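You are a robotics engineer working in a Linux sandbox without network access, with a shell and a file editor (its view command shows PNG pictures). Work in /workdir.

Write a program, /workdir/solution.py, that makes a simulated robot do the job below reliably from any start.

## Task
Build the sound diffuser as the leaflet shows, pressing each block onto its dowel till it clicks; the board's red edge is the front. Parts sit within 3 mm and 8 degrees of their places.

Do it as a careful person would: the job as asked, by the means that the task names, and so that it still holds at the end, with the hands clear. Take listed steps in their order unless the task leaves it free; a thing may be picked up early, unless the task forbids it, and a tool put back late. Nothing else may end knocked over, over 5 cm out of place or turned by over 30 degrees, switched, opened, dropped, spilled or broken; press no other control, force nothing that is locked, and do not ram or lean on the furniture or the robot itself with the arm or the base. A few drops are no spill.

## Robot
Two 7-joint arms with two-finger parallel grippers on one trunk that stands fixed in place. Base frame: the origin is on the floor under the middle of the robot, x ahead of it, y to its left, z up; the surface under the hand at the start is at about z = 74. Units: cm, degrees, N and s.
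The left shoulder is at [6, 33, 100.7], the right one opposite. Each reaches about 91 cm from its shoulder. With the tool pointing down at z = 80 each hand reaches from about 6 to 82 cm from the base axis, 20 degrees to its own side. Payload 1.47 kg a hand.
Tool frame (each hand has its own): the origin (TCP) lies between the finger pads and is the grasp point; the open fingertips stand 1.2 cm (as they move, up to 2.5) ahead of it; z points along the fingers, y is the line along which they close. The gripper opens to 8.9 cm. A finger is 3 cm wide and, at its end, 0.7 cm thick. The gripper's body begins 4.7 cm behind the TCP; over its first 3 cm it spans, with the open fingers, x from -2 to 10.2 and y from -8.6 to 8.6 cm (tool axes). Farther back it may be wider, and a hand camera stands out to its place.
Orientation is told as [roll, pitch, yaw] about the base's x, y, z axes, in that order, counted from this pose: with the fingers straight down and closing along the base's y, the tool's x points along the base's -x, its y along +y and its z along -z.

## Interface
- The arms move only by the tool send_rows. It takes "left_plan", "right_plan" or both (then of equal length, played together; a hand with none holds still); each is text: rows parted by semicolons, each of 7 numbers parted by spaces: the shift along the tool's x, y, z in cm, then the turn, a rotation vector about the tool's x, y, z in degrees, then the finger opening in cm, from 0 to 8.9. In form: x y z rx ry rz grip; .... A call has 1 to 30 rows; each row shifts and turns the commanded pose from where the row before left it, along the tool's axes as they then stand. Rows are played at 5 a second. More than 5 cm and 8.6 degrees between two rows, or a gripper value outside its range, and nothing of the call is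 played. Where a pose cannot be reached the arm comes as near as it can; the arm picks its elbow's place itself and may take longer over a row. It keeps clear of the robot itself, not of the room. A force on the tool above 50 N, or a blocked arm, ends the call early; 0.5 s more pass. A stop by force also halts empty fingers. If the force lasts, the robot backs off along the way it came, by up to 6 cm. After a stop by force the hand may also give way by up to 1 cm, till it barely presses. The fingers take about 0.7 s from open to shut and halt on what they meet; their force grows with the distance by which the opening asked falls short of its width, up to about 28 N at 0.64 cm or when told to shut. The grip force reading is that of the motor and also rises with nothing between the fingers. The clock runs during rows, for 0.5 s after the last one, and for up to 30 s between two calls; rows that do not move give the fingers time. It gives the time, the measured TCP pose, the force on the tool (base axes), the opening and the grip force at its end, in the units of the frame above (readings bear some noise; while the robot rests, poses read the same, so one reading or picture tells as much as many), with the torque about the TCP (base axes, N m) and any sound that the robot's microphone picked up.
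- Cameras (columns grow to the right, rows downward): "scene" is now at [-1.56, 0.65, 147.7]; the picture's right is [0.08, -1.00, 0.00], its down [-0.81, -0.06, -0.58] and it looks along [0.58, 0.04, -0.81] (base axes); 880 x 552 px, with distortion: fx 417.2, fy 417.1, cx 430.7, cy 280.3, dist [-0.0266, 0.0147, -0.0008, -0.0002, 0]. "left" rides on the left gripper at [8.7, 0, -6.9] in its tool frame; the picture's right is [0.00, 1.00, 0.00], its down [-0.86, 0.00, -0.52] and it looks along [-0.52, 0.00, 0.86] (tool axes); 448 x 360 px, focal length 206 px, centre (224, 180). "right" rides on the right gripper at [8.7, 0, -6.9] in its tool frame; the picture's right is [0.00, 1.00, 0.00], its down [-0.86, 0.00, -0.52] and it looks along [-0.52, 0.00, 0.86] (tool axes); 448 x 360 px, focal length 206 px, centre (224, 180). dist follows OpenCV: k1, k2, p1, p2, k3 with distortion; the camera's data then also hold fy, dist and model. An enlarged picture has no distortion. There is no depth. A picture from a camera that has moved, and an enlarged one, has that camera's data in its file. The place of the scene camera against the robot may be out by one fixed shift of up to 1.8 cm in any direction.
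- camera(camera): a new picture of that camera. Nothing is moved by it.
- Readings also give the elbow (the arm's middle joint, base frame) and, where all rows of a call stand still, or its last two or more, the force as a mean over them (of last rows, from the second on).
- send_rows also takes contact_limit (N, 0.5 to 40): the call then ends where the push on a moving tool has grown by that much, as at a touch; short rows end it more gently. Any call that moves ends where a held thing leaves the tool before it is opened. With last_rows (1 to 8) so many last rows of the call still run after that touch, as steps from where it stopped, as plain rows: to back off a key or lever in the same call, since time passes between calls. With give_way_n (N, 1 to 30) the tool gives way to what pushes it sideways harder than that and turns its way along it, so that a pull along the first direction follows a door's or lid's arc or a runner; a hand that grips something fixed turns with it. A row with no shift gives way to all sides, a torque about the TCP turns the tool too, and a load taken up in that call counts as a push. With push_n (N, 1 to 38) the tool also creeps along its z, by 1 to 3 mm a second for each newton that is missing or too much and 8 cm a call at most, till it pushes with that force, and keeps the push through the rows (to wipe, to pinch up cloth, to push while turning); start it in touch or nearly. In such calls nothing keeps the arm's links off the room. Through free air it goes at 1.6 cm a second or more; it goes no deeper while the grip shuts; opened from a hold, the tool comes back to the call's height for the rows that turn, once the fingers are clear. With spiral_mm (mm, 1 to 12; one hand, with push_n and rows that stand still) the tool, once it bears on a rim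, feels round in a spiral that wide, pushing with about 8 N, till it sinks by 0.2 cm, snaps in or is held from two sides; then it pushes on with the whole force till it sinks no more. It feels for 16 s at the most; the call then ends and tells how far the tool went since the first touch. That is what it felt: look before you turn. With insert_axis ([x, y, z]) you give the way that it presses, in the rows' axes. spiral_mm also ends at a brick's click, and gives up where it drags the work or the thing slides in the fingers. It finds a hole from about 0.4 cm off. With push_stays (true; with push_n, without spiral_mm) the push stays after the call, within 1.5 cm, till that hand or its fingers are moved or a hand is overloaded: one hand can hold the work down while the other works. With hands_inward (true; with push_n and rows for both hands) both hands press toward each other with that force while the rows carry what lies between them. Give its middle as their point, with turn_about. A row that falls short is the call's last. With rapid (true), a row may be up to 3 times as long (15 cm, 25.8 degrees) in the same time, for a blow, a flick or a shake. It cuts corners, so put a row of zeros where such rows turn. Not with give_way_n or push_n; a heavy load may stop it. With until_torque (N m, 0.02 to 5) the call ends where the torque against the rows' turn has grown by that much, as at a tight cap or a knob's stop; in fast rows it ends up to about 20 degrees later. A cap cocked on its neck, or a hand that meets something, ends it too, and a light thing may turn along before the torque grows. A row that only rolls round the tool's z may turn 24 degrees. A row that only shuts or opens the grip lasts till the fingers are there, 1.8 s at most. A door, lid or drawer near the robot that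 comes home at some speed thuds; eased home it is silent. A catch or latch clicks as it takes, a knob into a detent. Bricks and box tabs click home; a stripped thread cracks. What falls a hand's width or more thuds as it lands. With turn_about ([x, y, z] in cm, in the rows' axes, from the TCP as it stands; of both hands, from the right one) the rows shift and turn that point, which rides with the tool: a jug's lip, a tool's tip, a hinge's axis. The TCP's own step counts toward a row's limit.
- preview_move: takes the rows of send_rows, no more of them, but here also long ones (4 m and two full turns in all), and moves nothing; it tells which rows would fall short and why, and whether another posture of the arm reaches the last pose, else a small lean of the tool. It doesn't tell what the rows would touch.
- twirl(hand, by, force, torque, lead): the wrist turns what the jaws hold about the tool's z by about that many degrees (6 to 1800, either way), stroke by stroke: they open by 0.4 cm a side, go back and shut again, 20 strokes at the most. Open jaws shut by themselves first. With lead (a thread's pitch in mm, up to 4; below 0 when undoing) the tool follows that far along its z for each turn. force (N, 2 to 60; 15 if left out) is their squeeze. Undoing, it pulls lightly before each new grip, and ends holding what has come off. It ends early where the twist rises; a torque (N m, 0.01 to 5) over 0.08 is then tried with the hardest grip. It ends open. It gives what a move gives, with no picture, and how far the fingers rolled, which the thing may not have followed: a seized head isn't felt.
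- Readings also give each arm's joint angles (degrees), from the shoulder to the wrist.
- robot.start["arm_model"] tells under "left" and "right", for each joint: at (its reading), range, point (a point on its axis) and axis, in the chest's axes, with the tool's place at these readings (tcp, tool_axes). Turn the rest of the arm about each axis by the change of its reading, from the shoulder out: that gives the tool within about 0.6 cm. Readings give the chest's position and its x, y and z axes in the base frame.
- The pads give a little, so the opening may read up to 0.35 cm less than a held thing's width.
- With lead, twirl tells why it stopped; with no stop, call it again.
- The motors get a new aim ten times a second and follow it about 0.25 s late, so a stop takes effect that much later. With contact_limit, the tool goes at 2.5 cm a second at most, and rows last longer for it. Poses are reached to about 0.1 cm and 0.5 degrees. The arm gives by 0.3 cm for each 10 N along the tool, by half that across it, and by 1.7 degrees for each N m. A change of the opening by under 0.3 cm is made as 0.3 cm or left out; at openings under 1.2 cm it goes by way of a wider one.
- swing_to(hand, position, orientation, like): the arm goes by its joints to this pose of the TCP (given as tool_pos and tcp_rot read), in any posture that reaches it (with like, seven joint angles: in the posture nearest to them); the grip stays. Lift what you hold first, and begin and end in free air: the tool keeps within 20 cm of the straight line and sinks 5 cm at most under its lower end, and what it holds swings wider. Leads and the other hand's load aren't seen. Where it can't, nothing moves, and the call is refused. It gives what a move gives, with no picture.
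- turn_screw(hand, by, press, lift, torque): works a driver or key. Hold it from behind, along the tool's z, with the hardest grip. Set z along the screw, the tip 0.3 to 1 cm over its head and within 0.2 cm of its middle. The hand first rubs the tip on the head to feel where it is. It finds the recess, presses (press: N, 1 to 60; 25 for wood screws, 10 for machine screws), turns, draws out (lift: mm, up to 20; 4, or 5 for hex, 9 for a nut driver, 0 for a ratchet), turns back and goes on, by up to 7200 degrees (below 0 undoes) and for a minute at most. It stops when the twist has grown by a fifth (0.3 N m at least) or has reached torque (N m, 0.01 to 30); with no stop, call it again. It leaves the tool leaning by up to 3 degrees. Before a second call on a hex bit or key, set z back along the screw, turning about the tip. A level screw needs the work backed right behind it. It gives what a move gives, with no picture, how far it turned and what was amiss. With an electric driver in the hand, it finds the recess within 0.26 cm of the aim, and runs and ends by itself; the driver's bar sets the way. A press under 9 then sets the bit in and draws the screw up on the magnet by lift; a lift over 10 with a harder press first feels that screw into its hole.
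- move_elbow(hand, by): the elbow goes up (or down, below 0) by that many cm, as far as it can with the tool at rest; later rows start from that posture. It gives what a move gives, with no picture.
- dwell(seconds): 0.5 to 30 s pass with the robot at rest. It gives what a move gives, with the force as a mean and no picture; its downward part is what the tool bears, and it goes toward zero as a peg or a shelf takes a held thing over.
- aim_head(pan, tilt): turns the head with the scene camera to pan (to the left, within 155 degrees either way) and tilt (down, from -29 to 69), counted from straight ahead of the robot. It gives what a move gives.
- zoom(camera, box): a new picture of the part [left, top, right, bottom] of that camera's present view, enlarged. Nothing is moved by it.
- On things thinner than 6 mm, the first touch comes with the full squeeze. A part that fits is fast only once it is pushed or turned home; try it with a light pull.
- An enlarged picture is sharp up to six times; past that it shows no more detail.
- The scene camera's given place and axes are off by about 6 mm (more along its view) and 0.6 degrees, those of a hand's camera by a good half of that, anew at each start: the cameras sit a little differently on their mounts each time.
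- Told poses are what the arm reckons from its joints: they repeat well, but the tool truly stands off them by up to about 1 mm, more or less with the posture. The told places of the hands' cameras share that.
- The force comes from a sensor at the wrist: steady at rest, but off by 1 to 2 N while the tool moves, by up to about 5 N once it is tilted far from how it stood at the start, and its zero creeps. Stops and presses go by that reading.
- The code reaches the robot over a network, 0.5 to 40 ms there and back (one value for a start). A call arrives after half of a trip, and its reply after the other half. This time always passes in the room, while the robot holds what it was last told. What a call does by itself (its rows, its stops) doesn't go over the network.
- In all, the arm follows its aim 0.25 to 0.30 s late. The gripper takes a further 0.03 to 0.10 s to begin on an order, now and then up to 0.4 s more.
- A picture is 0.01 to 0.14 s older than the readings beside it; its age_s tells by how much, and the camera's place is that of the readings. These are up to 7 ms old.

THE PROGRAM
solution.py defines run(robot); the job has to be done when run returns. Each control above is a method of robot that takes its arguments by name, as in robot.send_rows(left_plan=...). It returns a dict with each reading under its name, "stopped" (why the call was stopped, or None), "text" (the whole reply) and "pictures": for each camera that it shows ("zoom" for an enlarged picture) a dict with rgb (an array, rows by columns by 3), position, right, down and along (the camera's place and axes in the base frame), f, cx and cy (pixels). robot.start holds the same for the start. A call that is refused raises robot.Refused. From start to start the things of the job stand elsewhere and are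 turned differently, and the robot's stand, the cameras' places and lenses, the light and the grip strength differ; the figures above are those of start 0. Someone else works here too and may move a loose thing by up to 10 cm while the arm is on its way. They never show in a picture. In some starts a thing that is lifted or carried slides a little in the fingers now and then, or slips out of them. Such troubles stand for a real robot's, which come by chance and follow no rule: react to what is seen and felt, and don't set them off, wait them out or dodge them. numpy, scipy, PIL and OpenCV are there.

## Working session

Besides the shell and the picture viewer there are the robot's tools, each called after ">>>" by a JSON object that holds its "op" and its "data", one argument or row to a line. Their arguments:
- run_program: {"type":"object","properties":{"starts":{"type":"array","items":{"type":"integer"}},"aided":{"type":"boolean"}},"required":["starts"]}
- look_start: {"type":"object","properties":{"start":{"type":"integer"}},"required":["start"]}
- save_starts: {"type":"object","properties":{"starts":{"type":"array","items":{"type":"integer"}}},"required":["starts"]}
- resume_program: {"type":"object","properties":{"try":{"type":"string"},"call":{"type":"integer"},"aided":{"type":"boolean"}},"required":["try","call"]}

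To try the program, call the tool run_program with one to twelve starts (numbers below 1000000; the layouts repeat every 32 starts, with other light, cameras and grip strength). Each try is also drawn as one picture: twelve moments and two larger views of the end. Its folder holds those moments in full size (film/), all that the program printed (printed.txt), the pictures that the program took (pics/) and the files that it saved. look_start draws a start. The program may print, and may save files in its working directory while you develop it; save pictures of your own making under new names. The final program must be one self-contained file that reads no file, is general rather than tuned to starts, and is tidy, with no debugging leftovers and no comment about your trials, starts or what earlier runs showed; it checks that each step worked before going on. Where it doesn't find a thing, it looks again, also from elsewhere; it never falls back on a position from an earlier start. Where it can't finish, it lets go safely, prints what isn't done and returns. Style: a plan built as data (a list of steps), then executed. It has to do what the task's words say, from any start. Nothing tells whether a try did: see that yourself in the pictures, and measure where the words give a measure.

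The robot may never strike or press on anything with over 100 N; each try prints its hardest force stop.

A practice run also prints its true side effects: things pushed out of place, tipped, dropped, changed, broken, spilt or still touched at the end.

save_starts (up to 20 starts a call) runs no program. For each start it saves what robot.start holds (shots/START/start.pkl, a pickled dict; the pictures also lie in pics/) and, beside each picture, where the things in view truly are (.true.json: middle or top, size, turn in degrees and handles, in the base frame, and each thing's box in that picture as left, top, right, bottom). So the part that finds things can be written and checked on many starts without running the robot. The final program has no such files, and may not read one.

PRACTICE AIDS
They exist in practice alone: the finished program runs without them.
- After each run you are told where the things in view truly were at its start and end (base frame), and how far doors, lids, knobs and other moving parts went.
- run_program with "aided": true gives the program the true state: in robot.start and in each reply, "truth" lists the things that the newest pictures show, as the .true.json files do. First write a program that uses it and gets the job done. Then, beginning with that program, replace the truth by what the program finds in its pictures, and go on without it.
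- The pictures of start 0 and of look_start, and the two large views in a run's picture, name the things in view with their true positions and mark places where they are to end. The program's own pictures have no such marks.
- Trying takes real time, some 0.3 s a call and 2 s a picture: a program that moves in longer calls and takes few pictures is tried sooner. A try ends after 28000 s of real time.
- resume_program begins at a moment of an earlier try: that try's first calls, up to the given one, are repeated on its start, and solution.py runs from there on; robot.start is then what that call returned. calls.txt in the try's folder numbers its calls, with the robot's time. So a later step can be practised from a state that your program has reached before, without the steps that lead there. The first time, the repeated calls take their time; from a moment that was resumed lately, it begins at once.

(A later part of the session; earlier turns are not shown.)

```bash
cd /workdir; ls; ls dev; wc -l dev/{head,geo,vis,kit,find,arm,room,plan,scene,act}.py; cat dev/find.py
```

```text
dev
m.py
pics
runs
shots
solution.py
st.py
start0
v
act.py
arm.py
base.py
build.py
c1.py
c2.py
dbg.py
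e1.py
e2.py
e3.py
e4.py
e5.py
e6.py
e7.py
ed.py
find.py
g.py
geo.py
h1.py
h2.py
h3.py
h4.py
h5.py
h6.py
h7.py
h8.py
head.py
kin0.py
kit.py
lib.py
mont.py
plan.py
r1.py
r10.py
r11.py
r2.py
r3.py
r4.py
r5.py
r6.py
r7.py
r8.py
r9.py
room.py
s2.py
scene.py
st2.py
sum.py
t1.py
t2.py
t3.py
t4.py
t5.py
t6.py
t7.py
t8.py
t9.py
vis.py
x1.py
x2.py
    29 dev/head.py
   109 dev/geo.py
   184 dev/vis.py
    88 dev/kit.py
   361 dev/find.py
   229 dev/arm.py
   100 dev/room.py
   346 dev/plan.py
   166 dev/scene.py
   531 dev/act.py
  2143 total
# ---------------------------------------------------------------- finding things

SHADED_RIM = 0.035  # how much smaller a block looks between the fingers
LEAST_EDGE_SHARE = {"cream": 0.68, "orange": 0.5, "teal": 0.5, "blue": 0.5}  # sawdust has the colour of cream
PRINTED = {"cream": (0.09, 0.28), "orange": (0.8, 0.92), "teal": (-1.02, 0.04), "blue": (-0.32, -0.71),
           "wood": (0.34, 0.59)}  # the leaflet's inks, as red over green and green over blue


def log_colour(view):
    """Log brightness, red over green and green over blue."""
    r, g, b = np.moveaxis(np.log(cv2.GaussianBlur(view.rgb.astype(np.float32), (0, 0), 1.0) + 5), 2, 0)
    return np.dstack([(r + g + b) / 3, r - g, g - b])


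def table_colour(view):
    """The table's grey in this view, by which its white is balanced."""
    x, y = np.meshgrid(np.arange(34.0, 76.0), np.arange(-48.0, 48.0))
    points = np.stack([x.ravel(), y.ravel(), np.full(x.size, TABLE)], 1)
    colours = sample(log_colour(view), view.project(points[view.sees(points)])[:, None])[:, 0]
    grey = colours[np.abs(colours[:, 1:] - 0.05).max(1) < 0.25]
    return np.median(grey if len(grey) > 20 else colours, 0)


def paint_masks(view, grey):
    light, u, v = np.moveaxis(log_colour(view) - grey, 2, 0)
    return {
        "teal": (u < -0.4) & (v > 0.4 * u),
        "blue": (v < -0.33) & (u < 0.05) & (v <= 0.4 * u),
        "red": (u > 0.7) & (v < 0.3 * u),
        "orange": (u > 0.6) & (v >= 0.3 * u),
        "wood": (u > 0.19) & (u <= 0.6) & (v > 0.33),
        "cream": (u > -0.04) & (u <= 0.19) & (v > 0.135) & (v < 0.55) & (light > -0.7),
        "paper": (np.abs(u) < 0.16) & (np.abs(v) < 0.2) & (light > 0.7),
        "table": (np.abs(u) < 0.11) & (np.abs(v) < 0.13) & (light > -0.7) & (light < 0.5),
    }


def outline(view, boxes):
    points = np.vstack([view.project(box.corners()) for box in boxes])
    return cv2.convexHull(np.clip(points, -3000, 3000).astype(np.float32))[:, 0]


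def fill(image, polygon, value):
    cv2.fillConvexPoly(image, np.round(polygon * 8).astype(np.int32), value, shift=3)


def silhouettes(view, boxes, grow=0.0):
    mask = np.zeros((view.height, view.width), np.uint8)
    for box in boxes:
        fill(mask, outline(view, [Box(box.pose, box.half + grow)]), 1)
    return mask > 0


def on_plane(view, uv, z):
    """Where the rays through pixels meet a level plane."""
    ray = view.rays(uv)
    return view.eye + ray * (z - view.eye[2]) / np.minimum(ray[..., 2:], -1e-3)


def patches(mask, least):
    """The connected patches of a mask as pixel lists, the largest first."""
    count, labels, stats, _ = cv2.connectedComponentsWithStats(mask.astype(np.uint8))
    order = sorted(range(1, count), key=lambda k: -stats[k, cv2.CC_STAT_AREA])
    return [np.argwhere(labels == k)[:, ::-1] for k in order if stats[k, cv2.CC_STAT_AREA] >= least]


def opened(mask, size):
    return cv2.morphologyEx(mask.astype(np.uint8), cv2.MORPH_OPEN, np.ones((size, size), np.uint8)) > 0


def closed(mask, size):
    return cv2.morphologyEx(mask.astype(np.uint8), cv2.MORPH_CLOSE, np.ones((size, size), np.uint8)) > 0


def fit_board(views, pose, placed, spread, reaches, others=(), tries=1):
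    return fit_body(views, RIM + seated_boxes(placed), pose, spread, reaches, [PLATE.moved(pose), *others], tries)


def board_template(eye, pose, placed, cell):
    """The board's paints as they fall on the table's plane, seen from the eye."""
    names = ["wood", "red"] + list(BLOCK_LENGTH)
    parts = [(PLATE, "wood"), (RIM[0], "red")] + list(zip(seated_boxes(placed), placed.values()))
    parts[2:] = sorted(parts[2:], key=lambda part: -np.linalg.norm((apply(pose, part[0].pose[:3, 3]) - eye)[:2]))
    half = int(30 / cell)
    labels = np.full((2 * half + 1, 2 * half + 1), 255, np.uint8)
    for box, name in parts:
        corners = box.moved(pose).corners()
        flat = eye[:2] + (corners[:, :2] - eye[:2]) * (eye[2] - TABLE) / (eye[2] - corners[:, 2:])
        hull = cv2.convexHull(((flat - pose[:2, 3]) / cell + half).astype(np.float32))[:, 0]
        fill(labels, hull, names.index(name))
    return {name: (labels == k).astype(np.float32) for k, name in enumerate(names) if (labels == k).any()}


def spot_board(view, masks, placed, near=(60.0, 0.0), radius=40.0, cell=0.5):
    """The board's rough pose, by matching its paints at every place and turn."""
    span = np.arange(-int((radius + 30) / cell), int((radius + 30) / cell) + 1) * cell
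    x, y = np.meshgrid(near[0] + span, near[1] + span)
    uv = view.project(np.dstack([x, y, np.full_like(x, TABLE)]))
    flat = {name: (sample(mask.astype(np.float32), uv) - 0.4) * view.inside(uv).astype(np.float32)
            for name, mask in masks.items()}
    best, found = -np.inf, None
    for yaw in range(0, 360, 4):
        template = board_template(view.eye, frame((*near, TABLE), turn(0, 0, yaw)), placed, cell)
        score = sum(cv2.matchTemplate(flat[name], part, cv2.TM_CCORR) * (6 if name == "red" else 1)
                    for name, part in template.items())
        _, top, _, place = cv2.minMaxLoc(score)
        if top > best:
            xy = np.array(near) + (np.array(place) - (len(score) - 1) / 2) * cell
            best, found = top, frame((*xy, TABLE), turn(0, 0, yaw))
    return found


def block_guesses(view, colour, votes, pixels):
    """The best standing and the best lying poses for one block in a patch of its colour."""
    middle = on_plane(view, pixels.mean(0), TABLE + 2)
    size = view.focal[0] / np.linalg.norm(middle - view.eye)
    shrink = min(1.0, 4.0 / size)
    low = np.maximum(pixels.min(0) - int(9 * size), 0)
    high = pixels.max(0) + int(9 * size)
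    area = cv2.resize(votes[low[1]:high[1], low[0]:high[0]], None, fx=shrink, fy=shrink, interpolation=cv2.INTER_AREA)
    guesses = []
    for lying, yaw in [(False, a) for a in range(0, 90, 9)] + [(True, a) for a in range(0, 180, 9)]:
        pose = resting_pose(colour, middle[:2], yaw, lying)
        shape = (outline(view, moved(block_shape(colour), pose)) - view.project(pose[:3, 3])) * shrink
        half = int(np.abs(shape).max()) + 1
        template = np.zeros((2 * half + 1, 2 * half + 1), np.float32)
        fill(template, shape + half, 1.0)
        _, score, _, place = cv2.minMaxLoc(cv2.filter2D(area, -1, template, borderType=cv2.BORDER_CONSTANT))
        xy = on_plane(view, (np.array(place) + 0.5) / shrink - 0.5 + low, pose[2, 3])[:2]
        guesses.append((score, score / template.sum(), lying, yaw, resting_pose(colour, xy, yaw, lying)))
    chosen = []
    for _, filled, lying, yaw, pose in sorted(guesses, key=lambda g: -g[0]):
        fresh = all(lying != other or abs((yaw - angle + 90) % 180 - 90) > 20 for other, angle, _ in chosen)
        if filled > 0.35 and fresh and len(chosen) < 4:
            chosen.append((lying, yaw, pose))
    return [pose for _, _, pose in chosen]


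def spot_blocks(view, masks, known, colours=tuple(BLOCK_LENGTH)):
    """Blocks that rest on the table, each with a rating. known are boxes that are no loose blocks."""
    taken = silhouettes(view, known + view.blockers, 0.15)
    painted = np.any([masks[colour] for colour in BLOCK_LENGTH], 0)
    found = []
    for colour in colours:
        mask = opened(masks[colour] & ~taken, 3)
        left = mask.copy()
        for _ in range(4):
            fresh = 0
            for pixels in patches(left, 30):
                size = view.focal[0] / np.linalg.norm(on_plane(view, pixels.mean(0), TABLE + 2) - view.eye)
                if not 7 < len(pixels) / size ** 2 < 300:
                    continue
                votes = np.where(taken | painted, 0, -1).astype(np.float32)
                votes[pixels[:, 1], pixels[:, 0]] = 1
                others = known + [box for _, block in found for box in block.boxes()]
                rated = []
                for guess in block_guesses(view, colour, votes, pixels):
                    pose, share, count = fit_body([view], block_shape(colour), guess, (1, 1, 0, 0, 0, 10),
                                                  (0.7, 0.4, 0.25), others)
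                    block = Block(colour, pose)
                    inner = silhouettes(view, block.boxes(), -0.15) & ~taken
                    cover = mask[inner].sum() / max((inner & (mask | ~painted)).sum(), 1)
                    clash = any(box.distance(block.centre) < 1.5 for box in others)
                    if count > 15 and share > LEAST_EDGE_SHARE[colour] and cover > 0.7 and not clash:
                        rated.append((share + cover + 0.5 * (votes[inner] > 0).sum() / len(pixels), count * share, block))
                if rated:
                    _, rating, block = max(rated, key=lambda r: r[0])
                    found.append((rating, block))
                    left &= ~silhouettes(view, block.boxes(), 0.25)
                    fresh += 1
                else:
                    left[pixels[:, 1], pixels[:, 0]] = False
            if not fresh:
                break
    return found


def stray_places(view, mask):
    """Roughly where the patches lie that may be part of a block, the largest first."""
    places = []
    for pixels in patches(mask, 30):
        place = on_plane(view, pixels.mean(0), TABLE + 4)
        if 3 < len(pixels) * (np.linalg.norm(place - view.eye) / view.focal[0]) ** 2 < 120:
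            places.append(place)
    return places


def stray_middle(sights, eye, place):
    """The middle of the space that the views show filled, along the line from the eye through the place; or None.

    A sight is a view, its pixels of the block's colour, and those of them that nothing known explains.
    """
    span = np.arange(-9, 9.1, 0.75)
    points = np.array(list(itertools.product(place[0] + span, place[1] + span, TABLE + np.arange(0.5, 18, 0.75))))
    votes = sum(sample(fresh.astype(np.float32), view.project(points).reshape(len(span), -1, 2)).ravel()
                * view.inside(view.project(points)) for view, _, fresh in sights)
    votes *= np.linalg.norm(np.cross(points - eye, unit(place - eye)), axis=1) < 3
    filled = points[votes > max(1.5, votes.max() - 0.5)]
    return np.median(filled, 0) if len(filled) > 4 else None


def fit_stray(sights, colour, middle, known, heights, chance):
    """A block that may lean or lie on other things, found from its outlines in several views; or None."""
    shape = block_shape(colour)
    half, core = shape[0].half, skin([Box(frame(), shape[0].half - 0.4)], 1.5)
    probes = []
    for view, painted, fresh in sights:
        span = np.linspace(-1, 1, 34) * (np.linalg.norm(half) + 2.5) * view.focal[0] / np.linalg.norm(middle - view.eye)
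        uv = np.round(view.project(middle) + np.array(list(itertools.product(span, span)))).astype(int)
        uv = uv[view.inside(uv)]
        worth = np.where(fresh, 1.0, np.where(painted, 0.0, -0.7))[uv[:, 1], uv[:, 0]]
        probes.append((view.eye, view.rays(uv), worth, first_hits(known + view.blockers, view.eye, view.rays(uv))))
    full = max(sum(worth.clip(0).sum() for _, _, worth, _ in probes), 1)

    def rate(poses):
        points = spread_out(poses, core)
        sunk = (points[..., 2] < TABLE + on_grid(heights, points)).mean(1)
        return sum((hits(poses, half, eye, rays) < ends) @ worth for eye, rays, worth, ends in probes) / full - sunk

    def scatter(pose, count, shift, angle):
        poses = np.tile(pose, (count, 1, 1))
        poses[1:, :3, 3] += chance.normal(0, shift, (count - 1, 3))
        turns = Rotation.from_rotvec(chance.normal(0, angle, (count - 1, 3)), degrees=True)
        poses[1:, :3, :3] = turns.as_matrix() @ pose[:3, :3]
        return poses

    starts, rated = scatter(frame(middle), 1200, 0.8, 120), []
    for pose in starts[np.argsort(-rate(starts))[:8]]:
        for width in 0.85 ** np.arange(14):
            poses = scatter(pose, 40, 0.6 * width, 14 * width)
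            pose = poses[rate(poses).argmax()]
        pose, share, count = fit_body([view for view, _, _ in sights], shape, pose, (0.7, 0.7, 0.7, 6, 6, 6),
                                      (0.6, 0.4, 0.25, 0.15), known, 8)
        rated.append((share, rate(pose[None])[0], count, pose))
    share, cover, count, pose = max(rated, key=lambda fit: fit[0] + fit[1])
    log(f"  stray {colour} share {share:.2f} cover {cover:.2f} n {count} at {pose[:3, 3]} axis {pose[:3, 2]}")  #D
    return Block(colour, pose, failures=1) if cover > 0.3 and share > 0.55 and share + cover > 1.1 and count > 30 else None


def hole_contrast(view, block, end, others):
    """How much the middle of an end face stands out from the rest, or None where it is badly seen."""
    face = apply(block.pose, (0, 0, end * (block.length / 2 + 0.05)))
    ray = view.eye - face
    facing = unit(ray) @ block.pose[:3, 2] * end
    if facing < 0.2 or facing * view.focal[0] / np.linalg.norm(ray) < 4:
        return None
    x, y = (grid.ravel() for grid in np.meshgrid(np.linspace(-1.45, 1.45, 30), np.linspace(-1.45, 1.45, 30)))
    points = apply(block.pose, np.stack([x, y, np.full_like(x, end * block.length / 2)], 1))
    seen = view.sees(points, others)
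    middle, round_it = seen & (np.hypot(x, y) < 0.62), seen & (np.hypot(x, y) > 0.9)
    if middle.sum() < 0.9 * (np.hypot(x, y) < 0.62).sum() or round_it.sum() < 300:
        return None
    level = sample(view.rgb.astype(np.float32).sum(2), view.project(points).reshape(30, 30, 2))
    level = cv2.GaussianBlur(np.log(level + 10), (0, 0), 1.0).ravel()
    terms = np.stack([x ** i * y ** j for i in range(3) for j in range(3 - i)], 1)
    rest = level - terms @ np.linalg.lstsq(terms[round_it], level[round_it], rcond=None)[0]
    return rest[middle].std() / (rest[round_it].std() + 0.004)


def judge_hole(view, block, others, weight):
    """Adds what the view tells of which end of the block has the hole."""
    for end in (1, -1):
        contrast = hole_contrast(view, block, end, others)
        if contrast is not None:
            log(f"   hole {block.colour} end {end} contrast {contrast:.1f} w {weight}")  #D
            block.weigh(-end * weight * (2 if contrast > 2.8 else -1 if contrast < 1.7 else 0))
            return


def paint_cover(view, masks, block, others):
    """The share of the block that the view can show, and the share of that which has the block's paint."""
    box = block.boxes()[0]
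    points = skin([Box(box.pose, box.half - 0.4)], 1.0)
    seen = view.sees(points, others)
    if not seen.any():
        return 0.0, 0.0
    column, row = np.round(view.project(points[seen])).astype(int).T
    return seen.mean(), masks[block.colour][row, column].mean()


def slides(downs):
    """How a block may have slid down between the fingers: as a shift and turn about the pads, and the way down."""
    yield np.zeros(3), 0, downs[0]
    for down, distance in itertools.product(downs, (0.6, 1.2, 1.8, 2.4, 3.0)):
        yield distance * down, 0, down
    for angle, distance in itertools.product((-26, -13, 13, 26), (0, 1, 2)):
        yield distance * downs[0], angle, downs[0]


def fit_held(view, painted, colour, tool, expected, downs):
    """A held block's pose in the tool's frame; downs are the ways in which its weight has pulled it there."""
    half, pads = block_shape(colour)[0].half - SHADED_RIM, frame((0, 0, 1.2))
    uv = np.array(list(itertools.product(range(3, view.width, 5), range(3, view.height, 5))))
    uv = uv[first_hits(view.blockers, view.eye, view.rays(uv)) == np.inf]
    rays, painted, rated = view.rays(uv), painted[uv[:, 1], uv[:, 0]], []
    for shift, angle, down in slides(downs):
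        start = pads @ frame(shift, turn(0, angle, 0)) @ inverse(pads) @ expected
        axes = turn(0, np.degrees(np.arctan2(down[0], down[2])), 0)
        play = 1 + 1.5 * np.linalg.norm(shift) + 0.2 * abs(angle)

        def pose(x, start=start, axes=axes):
            return nudged(start, np.concatenate([axes @ x[:3], x[3:]]))

        x, share, count = fit_edges([(view, [Box(frame(), half)], ())], lambda x: [(view.pose, tool @ pose(x))],
                                    (0.1 * play, 0.1, 0.3, 0.5, 1.2 * play, 0.5), (0.45, 0.3, 0.2, 0.12, 0.1), 0.35)
        inner, outer, ring = (hits(tool @ pose(x), half + more, view.eye, rays) < np.inf for more in (-0.1, 0.1, 0.7))
        ring &= ~outer
        cover = painted[inner].sum() / max(inner.sum(), 1) - 0.5 * painted[ring].sum() / max(ring.sum(), 1)
        distance, turned = apart(pose(x), expected)
        if share > 0.5 and count > 15:
            rated.append((share + cover - 0.06 * distance - 0.025 * turned, pose(x)))
    return max(rated, key=lambda fit: fit[0])[1] if rated else expected


def find_leaflet(view, masks):
    """The leaflet's four corners in the view, clockwise from its top left, or None."""
    best, found = 0.0, None
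    for pixels in patches(opened(closed(masks["paper"], 5), 3), 1500)[:8]:
        hull = cv2.convexHull(pixels.astype(np.float32))
        corners = four_corners(hull)
        inside = np.zeros(masks["paper"].shape, np.uint8)
        fill(inside, corners, 1)
        printed = min(masks[colour][inside > 0].mean() for colour in ("teal", "blue"))
        if printed > best and cv2.contourArea(hull) > 0.85 * inside.sum():
            best, found = printed, corners
    return found if best > 0.004 else None


def four_corners(hull):
    corners = cv2.approxPolyN(hull.astype(np.float32), 4, ensure_convex=True).reshape(4, 2)
    offset = corners - corners.mean(0)
    return corners[np.argsort(np.arctan2(offset[:, 1], offset[:, 0]))].astype(np.float32)


def straightened(image, corners, width, height):
    goal = np.float32([(0, 0), (width, 0), (width, height), (0, height)])
    return cv2.warpPerspective(image, cv2.getPerspectiveTransform(corners, goal), (width, height))


def read_pattern(view, grey, corners):
    """The colour of each cell in the leaflet's view from above, or None if it is not read surely."""
    page = straightened(log_colour(view) - grey.astype(np.float32), corners, 800, 600)
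    page -= np.median(page[page[..., 0] > np.percentile(page[..., 0], 60)], 0)
    ink = opened(closed(page[..., 0] < -0.35, 3), 7)
    ink[:300], ink[:, :400] = False, False
    for pixels in patches(ink, 8000):
        hull = cv2.convexHull(pixels.astype(np.float32))
        plan = straightened(page, four_corners(hull), int(20 * BOARD_HALF[0]), int(20 * BOARD_HALF[1]))
        if np.median(plan[-12:-4, 20:-20, 1]) < 0.6:
            continue
        pattern = {}
        for cell in CELLS:
            x, y = (10 * (np.array(BOARD_HALF) + cell_xy(cell) * (1, -1))).astype(int)
            _, u, v = np.median(plan[y - 12:y + 12, x - 12:x + 12], (0, 1))
            name = min(PRINTED, key=lambda k: np.hypot(u - PRINTED[k][0], v - PRINTED[k][1]))
            if name != "wood":
                pattern[cell] = name
        return pattern
    return None
```

```bash
cd /workdir; cat dev/act.py
```

```text
# ---------------------------------------------------------------- actions

SEARCH_SPOTS = [np.array([x, y, TABLE]) for x in (72, 46) for y in (15, 45, -15, -45)]


def rise(arm, terrain, least=0.0):
    """Lifts the hand straight up until it is clear of everything."""
    height = above(arm, terrain, arm.aim, least)[2, 3] - arm.aim[2, 3]
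    if height > 0.05:
        arm.glide(raised(arm.aim, min(height + 0.3, 16)))


def withdraw(arm, terrain):
    """Draws the hand, turned as it is, to the open space in front of its shoulder."""
    home = frame(arm.chain.shoulder + (42, 0, 0), arm.aim[:3, :3])
    line = np.linspace(arm.aim, home, 30)
    height = np.clip(terrain.overlap(spread_out(line, outer_points(arm)), MARGINS[-1]).max(), 0, 15)
    arm.glide(raised(arm.aim, height), raised(home, height), contact_limit=10)


def travel(arm, terrain, goal):
    rise(arm, terrain)
    postures = route(arm, terrain, goal)
    if postures is None:
        withdraw(arm, terrain)
        postures = route(arm, terrain, goal)
        log("   !! withdrew", postures is not None)  #D
    if postures is None:
        raise Trouble(f"the {arm.name} arm has no free way")
    for posture in postures[:-1]:
        arm.swing(arm.chain.forward(posture[None])[0][0], posture)
    arm.swing(goal, postures[-1])


def parking(arm):
    side = np.sign(arm.chain.shoulder[1])
    return frame(arm.chain.shoulder + (26, 18 * side, 10), turn(0, 0, 180 + 35 * side) @ TOOL_DOWN)


def park(scene, but=None, lift=0.0):
    """Takes the hands up and aside, out of the head's view of the table."""
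    for arm in scene.arms:
        if arm is not but and apart(arm.pose, parking(arm))[0] > 1:
            terrain = scene.terrain(caution=0.7)
            rise(arm, terrain, lift)
            travel(arm, terrain, parking(arm))


def take_stock(scene, board=None):
    """Learns the whole scene anew; board is its pose where a hand's camera has measured it."""
    def look():
        scene.find_board(board)
        scene.read_leaflet()
        scene.blocks, scene.top = [], None
        scene.survey()

    park(scene)
    scene.persist(look)


def sight_board(scene, arm, views):
    """Measures the board in a hand's pictures; the first one is whole, in case it must be searched."""
    others, before = scene.loose_boxes() + arm.held.block.boxes(), scene.board
    for search in (False, True):
        start = before
        if search:
            start = spot_board(views[0], paint_masks(views[0], arm.grey), scene.placed, before[:2, 3], 14)
        pose, share, count = fit_board(views, start, scene.placed, (1, 1, 0.1, 0.1, 0.1, 3), (0.6, 0.35, 0.2, 0.12),
                                       others, 16 if search else 1)
        log(f"  sight board share {share:.2f} n {count} moved {(inverse(scene.board) @ pose)[:3, 3]} {apart(pose, scene.board)[1]:.2f}")  #D
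        if share > (0.45 if search else 0.52) and count > 40:
            if apart(pose, before)[0] > 2:
                raise Trouble("the board has been moved")
            scene.board = pose
            return
    raise Trouble("the hand's camera does not find the board")


def calibrate(scene, arm):
    """Finds how the hand's camera sits, from views of the board taken from several sides."""
    park(scene, but=arm)
    terrain = scene.terrain()
    chosen = far_apart(viewpoints(arm, terrain, scene.board[:3, 3] + 2 * UP, 25), 5, lambda a, b: apart(a, b)[1])
    if not chosen:
        raise Trouble(f"the {arm.name} hand has no view of the board")
    arm.fix, views = np.eye(4), []
    for pose in sorted(chosen, key=lambda pose: arm.chain.solve(pose[None])[0][0, 6]):
        travel(arm, terrain, pose)
        arm.rest()
        if not views:
            view = arm.whole()
            arm.grey = table_colour(view)
            start = spot_board(view, paint_masks(view, arm.grey), scene.placed, scene.board[:2, 3], 14)
        views.append(arm.close_up(surroundings([PLATE.moved(start)], 2)))

    def model(x):
        return [(view.told @ nudged(frame(), x[:6]), nudged(start, x[6:])) for view in views]

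    sightings = [(view, RIM + seated_boxes(scene.placed), [PLATE.moved(start)] + scene.loose_boxes()) for view in views]
    x, share, _ = fit_widely(sightings, model, (0.4, 0.4, 0.8, 0.4, 0.4, 0.4, 1.2, 1.2, 0.12, 0.1, 0.1, 2),
                             (1.2, 0.9, 0.6, 0.4, 0.25, 0.15, 0.12), 30)
    log(f"calib {arm.name} {x[:6]} board {nudged(start, x[6:])[:3, 3]} yaw {heading(nudged(start, x[6:])[:3, 0]):.2f} share {share:.2f}")  #D
    if share < 0.55:
        raise Trouble(f"the {arm.name} hand's views of the board do not agree")
    arm.fix = nudged(frame(), x[:6])
    take_stock(scene, nudged(start, x[6:]))


def take(scene, move):
    """Looks at the block from close by, grips it and lifts it."""
    arm, block = move.arm, move.block
    park(scene, but=arm)
    terrain = scene.terrain(caution=move.caution)
    arm.set_grip(move.opening)
    entry = shifted(block.pose @ move.approach, LEAD_IN * block.up)
    travel(arm, terrain, above(arm, terrain, entry, HOVER - LEAD_IN))
    sight_block(scene, arm, block)
    goal = block.pose @ move.approach
    entry = shifted(goal, LEAD_IN * block.up)
    arm.glide(raised(entry, arm.aim[2, 3] - entry[2, 3]))
    if not arm.glide(entry, goal, step=0.5, contact_limit=5) and apart(arm.pose, goal)[0] > 0.4:
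        raise Trouble(f"the fingers met something on the way to the {block.colour} block")
    arm.set_grip(0)
    if not -0.5 < arm.gap - move.width < 1.3:
        raise Trouble(f"the fingers missed the {block.colour} block")
    if not arm.glide(raised(arm.aim, 1.5), step=0.5, contact_limit=8):
        raise Trouble(f"the {block.colour} block does not come up")
    scene.blocks.remove(block)
    arm.held = move
    arm.glide(raised(arm.aim, 1.5))
    check_grip(arm)


def sight_block(scene, arm, block):
    """Measures a block from the hand above it."""
    view, others, planned = arm.close_up(surroundings(block.boxes(), 2.5)), scene.boxes(block), block.pose
    pose, share, count = fit_body([view], block_shape(block.colour), block.pose, (1, 1, 0.1, 0.3, 0.3, 8),
                                  (1.0, 0.6, 0.35, 0.2, 0.12), others)
    log(f"  sight block share {share:.2f} n {count} moved {pose[:3, 3] - block.centre} {apart(pose, block.pose)[1]:.1f}")  #D
    painted = paint_cover(view, paint_masks(view, arm.grey), Block(block.colour, pose), others)[1]
    if share < (0.45 if painted > 0.85 or block.failures else 0.7) or count < 15:
        scene.distrust(block)
        raise Trouble(f"the {block.colour} block is not where it was")
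    block.pose = pose
    if not block.perched:
        judge_hole(view, block, others, 3)
    if apart(block.pose, planned)[1] > 20:
        raise Trouble(f"the {block.colour} block's hole is at its other end")


def check_grip(arm):
    if abs(arm.gap - arm.held.width) > 0.5:
        raise Trouble(f"the {arm.held.block.colour} block is not square between the fingers")


def sight_hold(arm):
    """Measures how the block sits between the fingers, and gives back the picture."""
    check_grip(arm)
    move, colour = arm.held, arm.held.block.colour
    expected = inverse(move.hold)
    view = arm.close_up(surroundings(moved(block_shape(colour), arm.pose @ expected), 2))
    now, then = (-tool[2, :3] * (1, 0, 1) for tool in (arm.pose, move.block.pose @ move.hold))
    downs = unit(np.array([now] if now @ then > 0.94 else [now, now + then, then]))
    held = fit_held(view, paint_masks(view, arm.grey)[colour], colour, arm.pose, expected, downs)
    dump("hold", colour, arm.name, arm.pose, arm.gap, expected, held, downs)  #D
    log(f"  sight hold share {float(held is not expected)} n 0 moved {held[:3, 3] - expected[:3, 3]} {Rotation.from_matrix(held[:3, :3] @ expected[:3, :3].T).as_rotvec(degrees=True)} down {downs[0]}")  #D
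    move.hold, move.block.pose = inverse(held), arm.pose @ held
    return view


def check_room(arm, terrain, goal):
    """Makes sure that the hand still fits in where the latest measures send it."""
    points = apply(goal, np.vstack(hand_points(round(arm.gap, 1))))
    if terrain.overlap(points, 0) > 0.1 or not arm.chain.solve(goal[None], [arm.joints])[1][0]:
        raise Trouble(f"the {arm.held.block.colour} block has shifted too far in the fingers")


def let_go(arm, spare):
    arm.set_grip(arm.held.width + spare)
    arm.held = None


def set_down(scene, move):
    """Carries the block to its place on the table and lets go once the table bears it."""
    arm, terrain = move.arm, scene.terrain(caution=move.caution)
    travel(arm, terrain, above(arm, terrain, move.goal @ move.hold, 2.5))
    sight_hold(arm)
    goal = move.goal @ move.hold
    check_room(arm, terrain, goal)
    arm.glide(raised(goal, arm.aim[2, 3] - goal[2, 3]))
    if arm.glide(raised(goal, 0.5), step=0.5, contact_limit=5):
        arm.glide(raised(goal, -0.5), step=0.12, contact_limit=2.5)
    check_grip(arm)
    log(f"  set down at {arm.pose[:3, 3] - goal[:3, 3]} F {arm.force}")  #D
    if arm.pose[2, 3] > goal[2, 3] + 1.3:
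        raise Trouble("something is in the way on the table")
    let_go(arm, 1.5)
    move.block.pose = move.goal
    scene.blocks.append(move.block)
    rise(arm, scene.terrain(caution=move.caution))


def bearing(arm, pose, force, point):
    """The pose to command so that the tool stays at this pose while it presses straight down at the point."""
    return nudged(pose, -arm.chain.give(arm.joints, force * UP, point))


def coax(arm, seated, foot, radii):
    """Circles under a light push until the block slips past the edge that it stands on."""
    height = arm.pose[2, 3] - seated[2, 3]
    middle = raised(seated, height)
    for radius in radii:
        ring = [shifted(middle, turn(0, 0, angle) @ (radius, 0, 0)) for angle in range(0, 360, 45)]
        arm.glide(*(bearing(arm, pose, 4.5, foot + height * UP) for pose in ring + [middle]))
        log(f"   coax r {radius} at {arm.pose[:3, 3] - seated[:3, 3]} F {arm.force}")  #D
        if arm.pose[2, 3] < middle[2, 3] - 0.18:
            return True
    return False


def lower_onto_dowel(arm, seated, foot, entry):
    """Lowers the block between its neighbours and over the dowel; tells whether it reached the board."""
    dowel = DOWEL_TOP - PLATE_TOP
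    heights = np.concatenate([np.arange(entry + 0.3, entry - 0.5, -0.15), np.arange(entry - 0.6, dowel + 0.3, -0.45),
                              np.arange(min(dowel + 0.2, entry - 0.6), -0.35, -0.15)])
    for _ in range(6):
        below = heights[heights < arm.aim[2, 3] - seated[2, 3]]
        arm.glide(*(raised(seated, height) for height in below), contact_limit=3.5)
        check_grip(arm)
        log(f"   lowered to {arm.pose[:3, 3] - seated[:3, 3]} entry {entry:.1f} F {arm.force} T {arm.torque} {str(arm.stopped)[:50]}")  #D
        height = arm.pose[2, 3] - seated[2, 3]
        if height < 0.42:
            return True
        nearly_down = height < 0.6
        if not coax(arm, seated, foot, (0.06, 0.12) if nearly_down else (0.06, 0.12, 0.19, 0.27)):
            return nearly_down
        seated = shifted(seated, (arm.pose[:3, 3] - seated[:3, 3]) * (1, 1, 0))
    return False


def push(arm, point, forces):
    """Presses straight down at the point, harder and harder, until it clicks; then eases off."""
    clicks, contact = arm.clicks, arm.pose
    for force in forces:
        contact = raised(contact, min(arm.pose[2, 3] - contact[2, 3], 0))
        arrived = arm.glide(bearing(arm, contact, force, point), step=0.4, still=1)
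        log(f"   push {force} at {arm.pose[:3, 3] - contact[:3, 3]} z {arm.pose[2, 3]:.2f} F {arm.force} clicks {arm.clicks - clicks}")  #D
        if arm.clicks > clicks or not arrived:
            break
    arm.glide(raised(contact, min(arm.pose[2, 3] - contact[2, 3], 0) + 0.05), step=0.8)


def insert(scene, move):
    """Sets the block on its dowel and presses it until it clicks."""
    arm, block, cell = move.arm, move.block, move.cell
    place, terrain, clicks = inverse(scene.board) @ move.goal, scene.terrain(caution=move.caution), arm.clicks
    entry = max([DOWEL_TOP - PLATE_TOP] + [BLOCK_LENGTH[colour] for other, colour in scene.placed.items()
                                           if np.abs(np.subtract(other, cell)).max() == 1])
    strays = scene.missing(block.colour) > 1
    travel(arm, terrain, above(arm, terrain, move.goal @ move.hold, entry + (8 if strays else 2)))
    for _ in range(3):
        for _ in range(3):
            arm.rest()
            sight_board(scene, arm, [arm.whole(), sight_hold(arm)])
            seated = scene.board @ place @ move.hold
            check_room(arm, scene.terrain(caution=0.3), seated)
            distance, angle = apart(raised(seated, entry + 0.4), arm.pose)
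            arm.glide(raised(seated, max(arm.aim[2, 3] - seated[2, 3], entry + 0.4)))
            arm.glide(raised(seated, entry + 0.4), step=0.5, contact_limit=5)
            if arm.pose[2, 3] > seated[2, 3] + entry + 1.0:
                raise Trouble("something is in the way on the board")
            if distance < 0.3 and angle < 1.5:
                break
        foot = apply(scene.board @ place, (0, 0, -block.length / 2))
        if lower_onto_dowel(arm, seated, foot, entry):
            break
        arm.glide(raised(arm.pose, seated[2, 3] + entry + 1.0 - arm.pose[2, 3]), step=0.8)
    else:
        raise Trouble(f"the {block.colour} block does not go onto its dowel")
    push(arm, foot, (6, 10))
    block.pose = arm.pose @ inverse(move.hold)
    let_go(arm, 1.0)
    if arm.clicks == clicks:
        scene.blocks.append(block)
        press(scene, arm, block)
        scene.blocks.remove(block)
    scene.placed[cell] = block.colour
    rise(arm, scene.terrain(caution=move.caution))


def press(scene, arm, block):
    """Presses a block home with the shut fingertips."""
    top, clicks = apply(block.pose, (0, 0, block.length / 2)), arm.clicks
    rotation = arm.aim[:3, :3]
    slant = rotation[2, 0]
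    tip = np.array([-1.5 * np.clip(slant / 0.06, -1, 1), 0, fingertip(0)])
    contact = frame(top - rotation @ tip, rotation)
    arm.glide(raised(arm.aim, contact[2, 3] + 1.0 - arm.aim[2, 3]), step=1.5)
    arm.set_grip(0)
    arm.glide(raised(contact, 0.6))
    arm.glide(raised(contact, -0.6), step=0.15, contact_limit=3)
    log(f"   tips at {arm.pose[:3, 3] - contact[:3, 3]}")  #D
    push(arm, top, range(12, 47, 4))
    if arm.clicks == clicks:
        raise Trouble(f"the {block.colour} block does not click")


def put_aside(scene, arm):
    """Stands or lays the block that the hand holds on a free part of the table."""
    move = arm.held
    move.width = min((BLOCK_WIDTH, move.block.length), key=lambda width: abs(width - arm.gap))
    sight_hold(arm)
    planner = Planner(scene, 0.7)
    moves = [option for lying in (False, True) for option in planner.rests(move, lying, [arm], [arm.pose[:3, 3]])]
    if not moves:
        raise Trouble(f"there is no place to put the {move.block.colour} block")
    arm.held = min(moves, key=lambda option: option.cost - option.goal[2, 2])
    set_down(scene, arm.held)


def lay_down_by_touch(scene, arm):
    """Lowers a block, however it sits in the fingers, until it touches a free part of the table, and lets go."""
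    planner, terrain = Planner(scene, 0.7), scene.terrain(caution=0.7)
    poses = np.array([frame((*xy, TABLE + 3), turn(0, 0, yaw) @ TOOL_DOWN)
                      for xy, _ in planner.spots(arm.held, [arm], ())[:6] for yaw in range(0, 360, 45)])
    if not len(poses):
        raise Trouble("there is no free place on the table")
    goal = poses[(appraise(arm, terrain, poses, 7.0) + 0.3 * scene.chance.random(len(poses))).argmin()]
    travel(arm, terrain, above(arm, terrain, goal, 11))
    arm.glide(goal, step=0.3, contact_limit=4)
    arm.set_grip(arm.gap + 2.5)
    arm.held = None


def recover(scene):
    """Frees the hands and takes them aside, high over whatever may have fallen."""
    for arm in scene.arms:
        if arm.held:
            rise(arm, scene.terrain(caution=0.7), 1.0)
            arm.rest()
            if arm.gap > 2:
                try:
                    put_aside(scene, arm)
                except Trouble as trouble:  #D
                    log("Trouble aside", trouble)  #D
                #F except Trouble:
                    rise(arm, scene.terrain(caution=0.7), 1.0)
                    arm.rest()
            if arm.held and arm.gap > 2:
                lay_down_by_touch(scene, arm)
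            arm.held = None
        elif arm.grip < arm.gap - 1:
            arm.set_grip(arm.gap + 1)
    park(scene, lift=8)


def look_round(scene):
    park(scene)
    scene.persist(scene.survey)
    for block in scene.blocks:
        if not block.examined:
            scene.examine(scene.head, block, 1)
            block.examined = True


def wary_terrain(scene, place, colour):
    """The terrain, with room for a block that may lie anyhow about the place."""
    heights = scene.terrain().heights
    top = heights[np.linalg.norm(GRID_XY - place[:2], axis=2) < 7].max(initial=0) + min(BLOCK_LENGTH[colour], 6) + 1
    return scene.terrain(more=[Box.between((*(place[:2] - 7), TABLE), (*(place[:2] + 7), TABLE + min(top, 18)))])


def look_by_hand(scene, colour, place, count):
    """Takes a hand's camera to up to so many sides of a place, and yields its arm at each."""
    terrain = wary_terrain(scene, place, colour)
    for arm in scene.nearest_arms(place):
        options = viewpoints(arm, terrain, np.array([*place[:2], TABLE + 5]), 31)
        if options:
            park(scene, but=arm)
            eye = arm.mount[:3, 3]
            for pose in far_apart(options, count, lambda a, b: np.linalg.norm(apply(a, eye) - apply(b, eye))):
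                travel(arm, terrain, pose)
                yield arm
            rise(arm, terrain, 5)
            return


def measure_stray(scene, colour, eye, place):
    """Looks at a patch of the colour from several sides, and notes the block that it turns out to be."""
    region = frame(place) @ frame((0, 0, 2))
    sights = [scene.sight(arm, arm.close_up(apply(region, 10 * CORNERS)), colour)
              for arm in look_by_hand(scene, colour, place, 3)]
    middle = stray_middle(sights, eye, place) if sights else None
    log(f"  stray? {colour} at {place} views {len(sights)} middle {middle}")  #D
    if middle is not None:
        known = scene.boxes()
        block = fit_stray(sights, colour, middle, known, Terrain(0, known).heights, scene.chance)
        if block:
            if not block.perched:
                block.settle()
            for view, _, _ in sights:
                judge_hole(view, block, known, 1)
            scene.blocks.append(block)


def search(scene, colour):
    """Looks for a block that the survey has missed: in the head's views, on the board, then all over the table."""
    spots = [scene.board[:3, 3]] + ([] if any(block.colour == colour for block in scene.blocks) else SEARCH_SPOTS)
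    glances = ((arm, arm.whole()) for spot in spots for arm in look_by_hand(scene, colour, spot, 1))
    count, tried = len(scene.blocks), []
    for camera, view in itertools.chain(((scene.head, view) for view in scene.views), glances):
        places = stray_places(view, scene.sight(camera, view, colour)[2])
        for place in [place for place in places if on_grid(scene.top, place) > -2][:3]:
            if all(np.linalg.norm(place - other) > 1.5 for other in tried):
                tried.append(place)
                measure_stray(scene, colour, view.eye, place)
            if len(scene.blocks) > count:
                return


def inspect_hole(scene, block):
    """Shows one end of a block to a hand's camera."""
    terrain = scene.terrain()
    for arm in scene.nearest_arms(block.centre):
        for pose in viewpoints(arm, terrain, block.centre, 24):
            if abs(unit((pose @ arm.mount)[:3, 3] - block.centre) @ block.pose[:3, 2]) > 0.55:
                park(scene, but=arm)
                travel(arm, terrain, pose)
                scene.examine(arm, block, 3)
                return


def carry_out(scene, move):
    log_move(move)  #D
    try:
        for action in (take, insert if move.cell else set_down):
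            action(scene, move)
    except Trouble:
        move.block.failures += 1
        if move.block.failures % 3 == 0 and move.block in scene.blocks:
            scene.distrust(move.block)
        raise


def fill_cell(scene, colour, cell):
    checkpoint(scene)  #D
    look_round(scene)
    if scene.missing(colour):
        search(scene, colour)
    for block in scene.blocks:
        if block.colour == colour and not block.certainty and not block.perched:
            inspect_hole(scene, block)
    for _ in range(6):
        move = None
        for caution in (1.0, 0.4):
            move = move or Planner(scene, caution).next_move(colour, cell)
        move = move or Planner(scene, 0.4).clearing(colour, cell)
        if not move:
            raise Trouble(f"no {colour} block can be brought to its dowel")
        carry_out(scene, move)
        if cell in scene.placed:
            return
    raise Trouble(f"no {colour} block has reached its dowel")


def check_work(scene):
    """Makes sure that each cell which the head can see shows the leaflet's colour."""
    look_round(scene)
    view = scene.head.close_up(surroundings(scene.board_boxes(), 2))
    masks = paint_masks(view, scene.head.grey)
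    for cell, colour in scene.pattern.items():
        others = moved(seated_boxes({key: scene.pattern[key] for key in scene.pattern if key != cell}), scene.board)
        shown, painted = paint_cover(view, masks, Block(colour, scene.board @ seat(cell, colour)), others)
        log(f"  check {cell} {colour} {shown:.2f} {painted:.2f}")  #D
        if shown > 0.3 and painted < 0.3:
            raise Trouble(f"column {cell[0] + 1}, row {cell[1] + 1} does not show a {colour} block")


# ---------------------------------------------------------------- the plan

@dataclass
class Step:
    words: str
    action: object
    arguments: tuple = ()
    attempts: int = 4


def preparation(scene):
    return [Step("find the board and read the leaflet", take_stock),
            *(Step(f"calibrate the {arm.name} hand's camera", calibrate, (arm,)) for arm in scene.arms)]


def assembly(scene):
    """The leaflet's order is from the shortest blocks to the tallest; of each kind the farthest goes first."""
    steps = []
    for colour in BLOCK_LENGTH:
        cells = [cell for cell in scene.pattern if scene.pattern[cell] == colour and cell not in scene.placed]
        for cell in sorted(cells, key=lambda cell: -(scene.board @ seat(cell, colour))[0, 3]):
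            steps.append(Step(f"press a {colour} block on in column {cell[0] + 1}, row {cell[1] + 1} from the front",
                              fill_cell, (colour, cell), 10))
    return steps + [Step("take the hands clear and compare the work with the leaflet", check_work)]


def execute(scene, steps):
    """Does the steps in their order, and gives back those that are left undone."""
    for index, step in enumerate(steps):
        log(f"== {step.words}")  #D
        for attempt in range(step.attempts):
            try:
                if attempt:
                    recover(scene)
                step.action(scene, *step.arguments)
                break
            except Exception as trouble:
                log_error(trouble)  #D
                print(f"Trouble with '{step.words}': {trouble}.")
        else:
            return steps[index:]
    return []


def run(robot):
    scene = Scene(robot)
    restore(scene)  #D
    undone = execute(scene, preparation(scene)) or execute(scene, assembly(scene))
    if undone:
        undone += execute(scene, [Step("let go and take the hands clear", recover)])
    for step in undone:
        print(f"Not done: {step.words}.")
    finish(scene)  #D
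```

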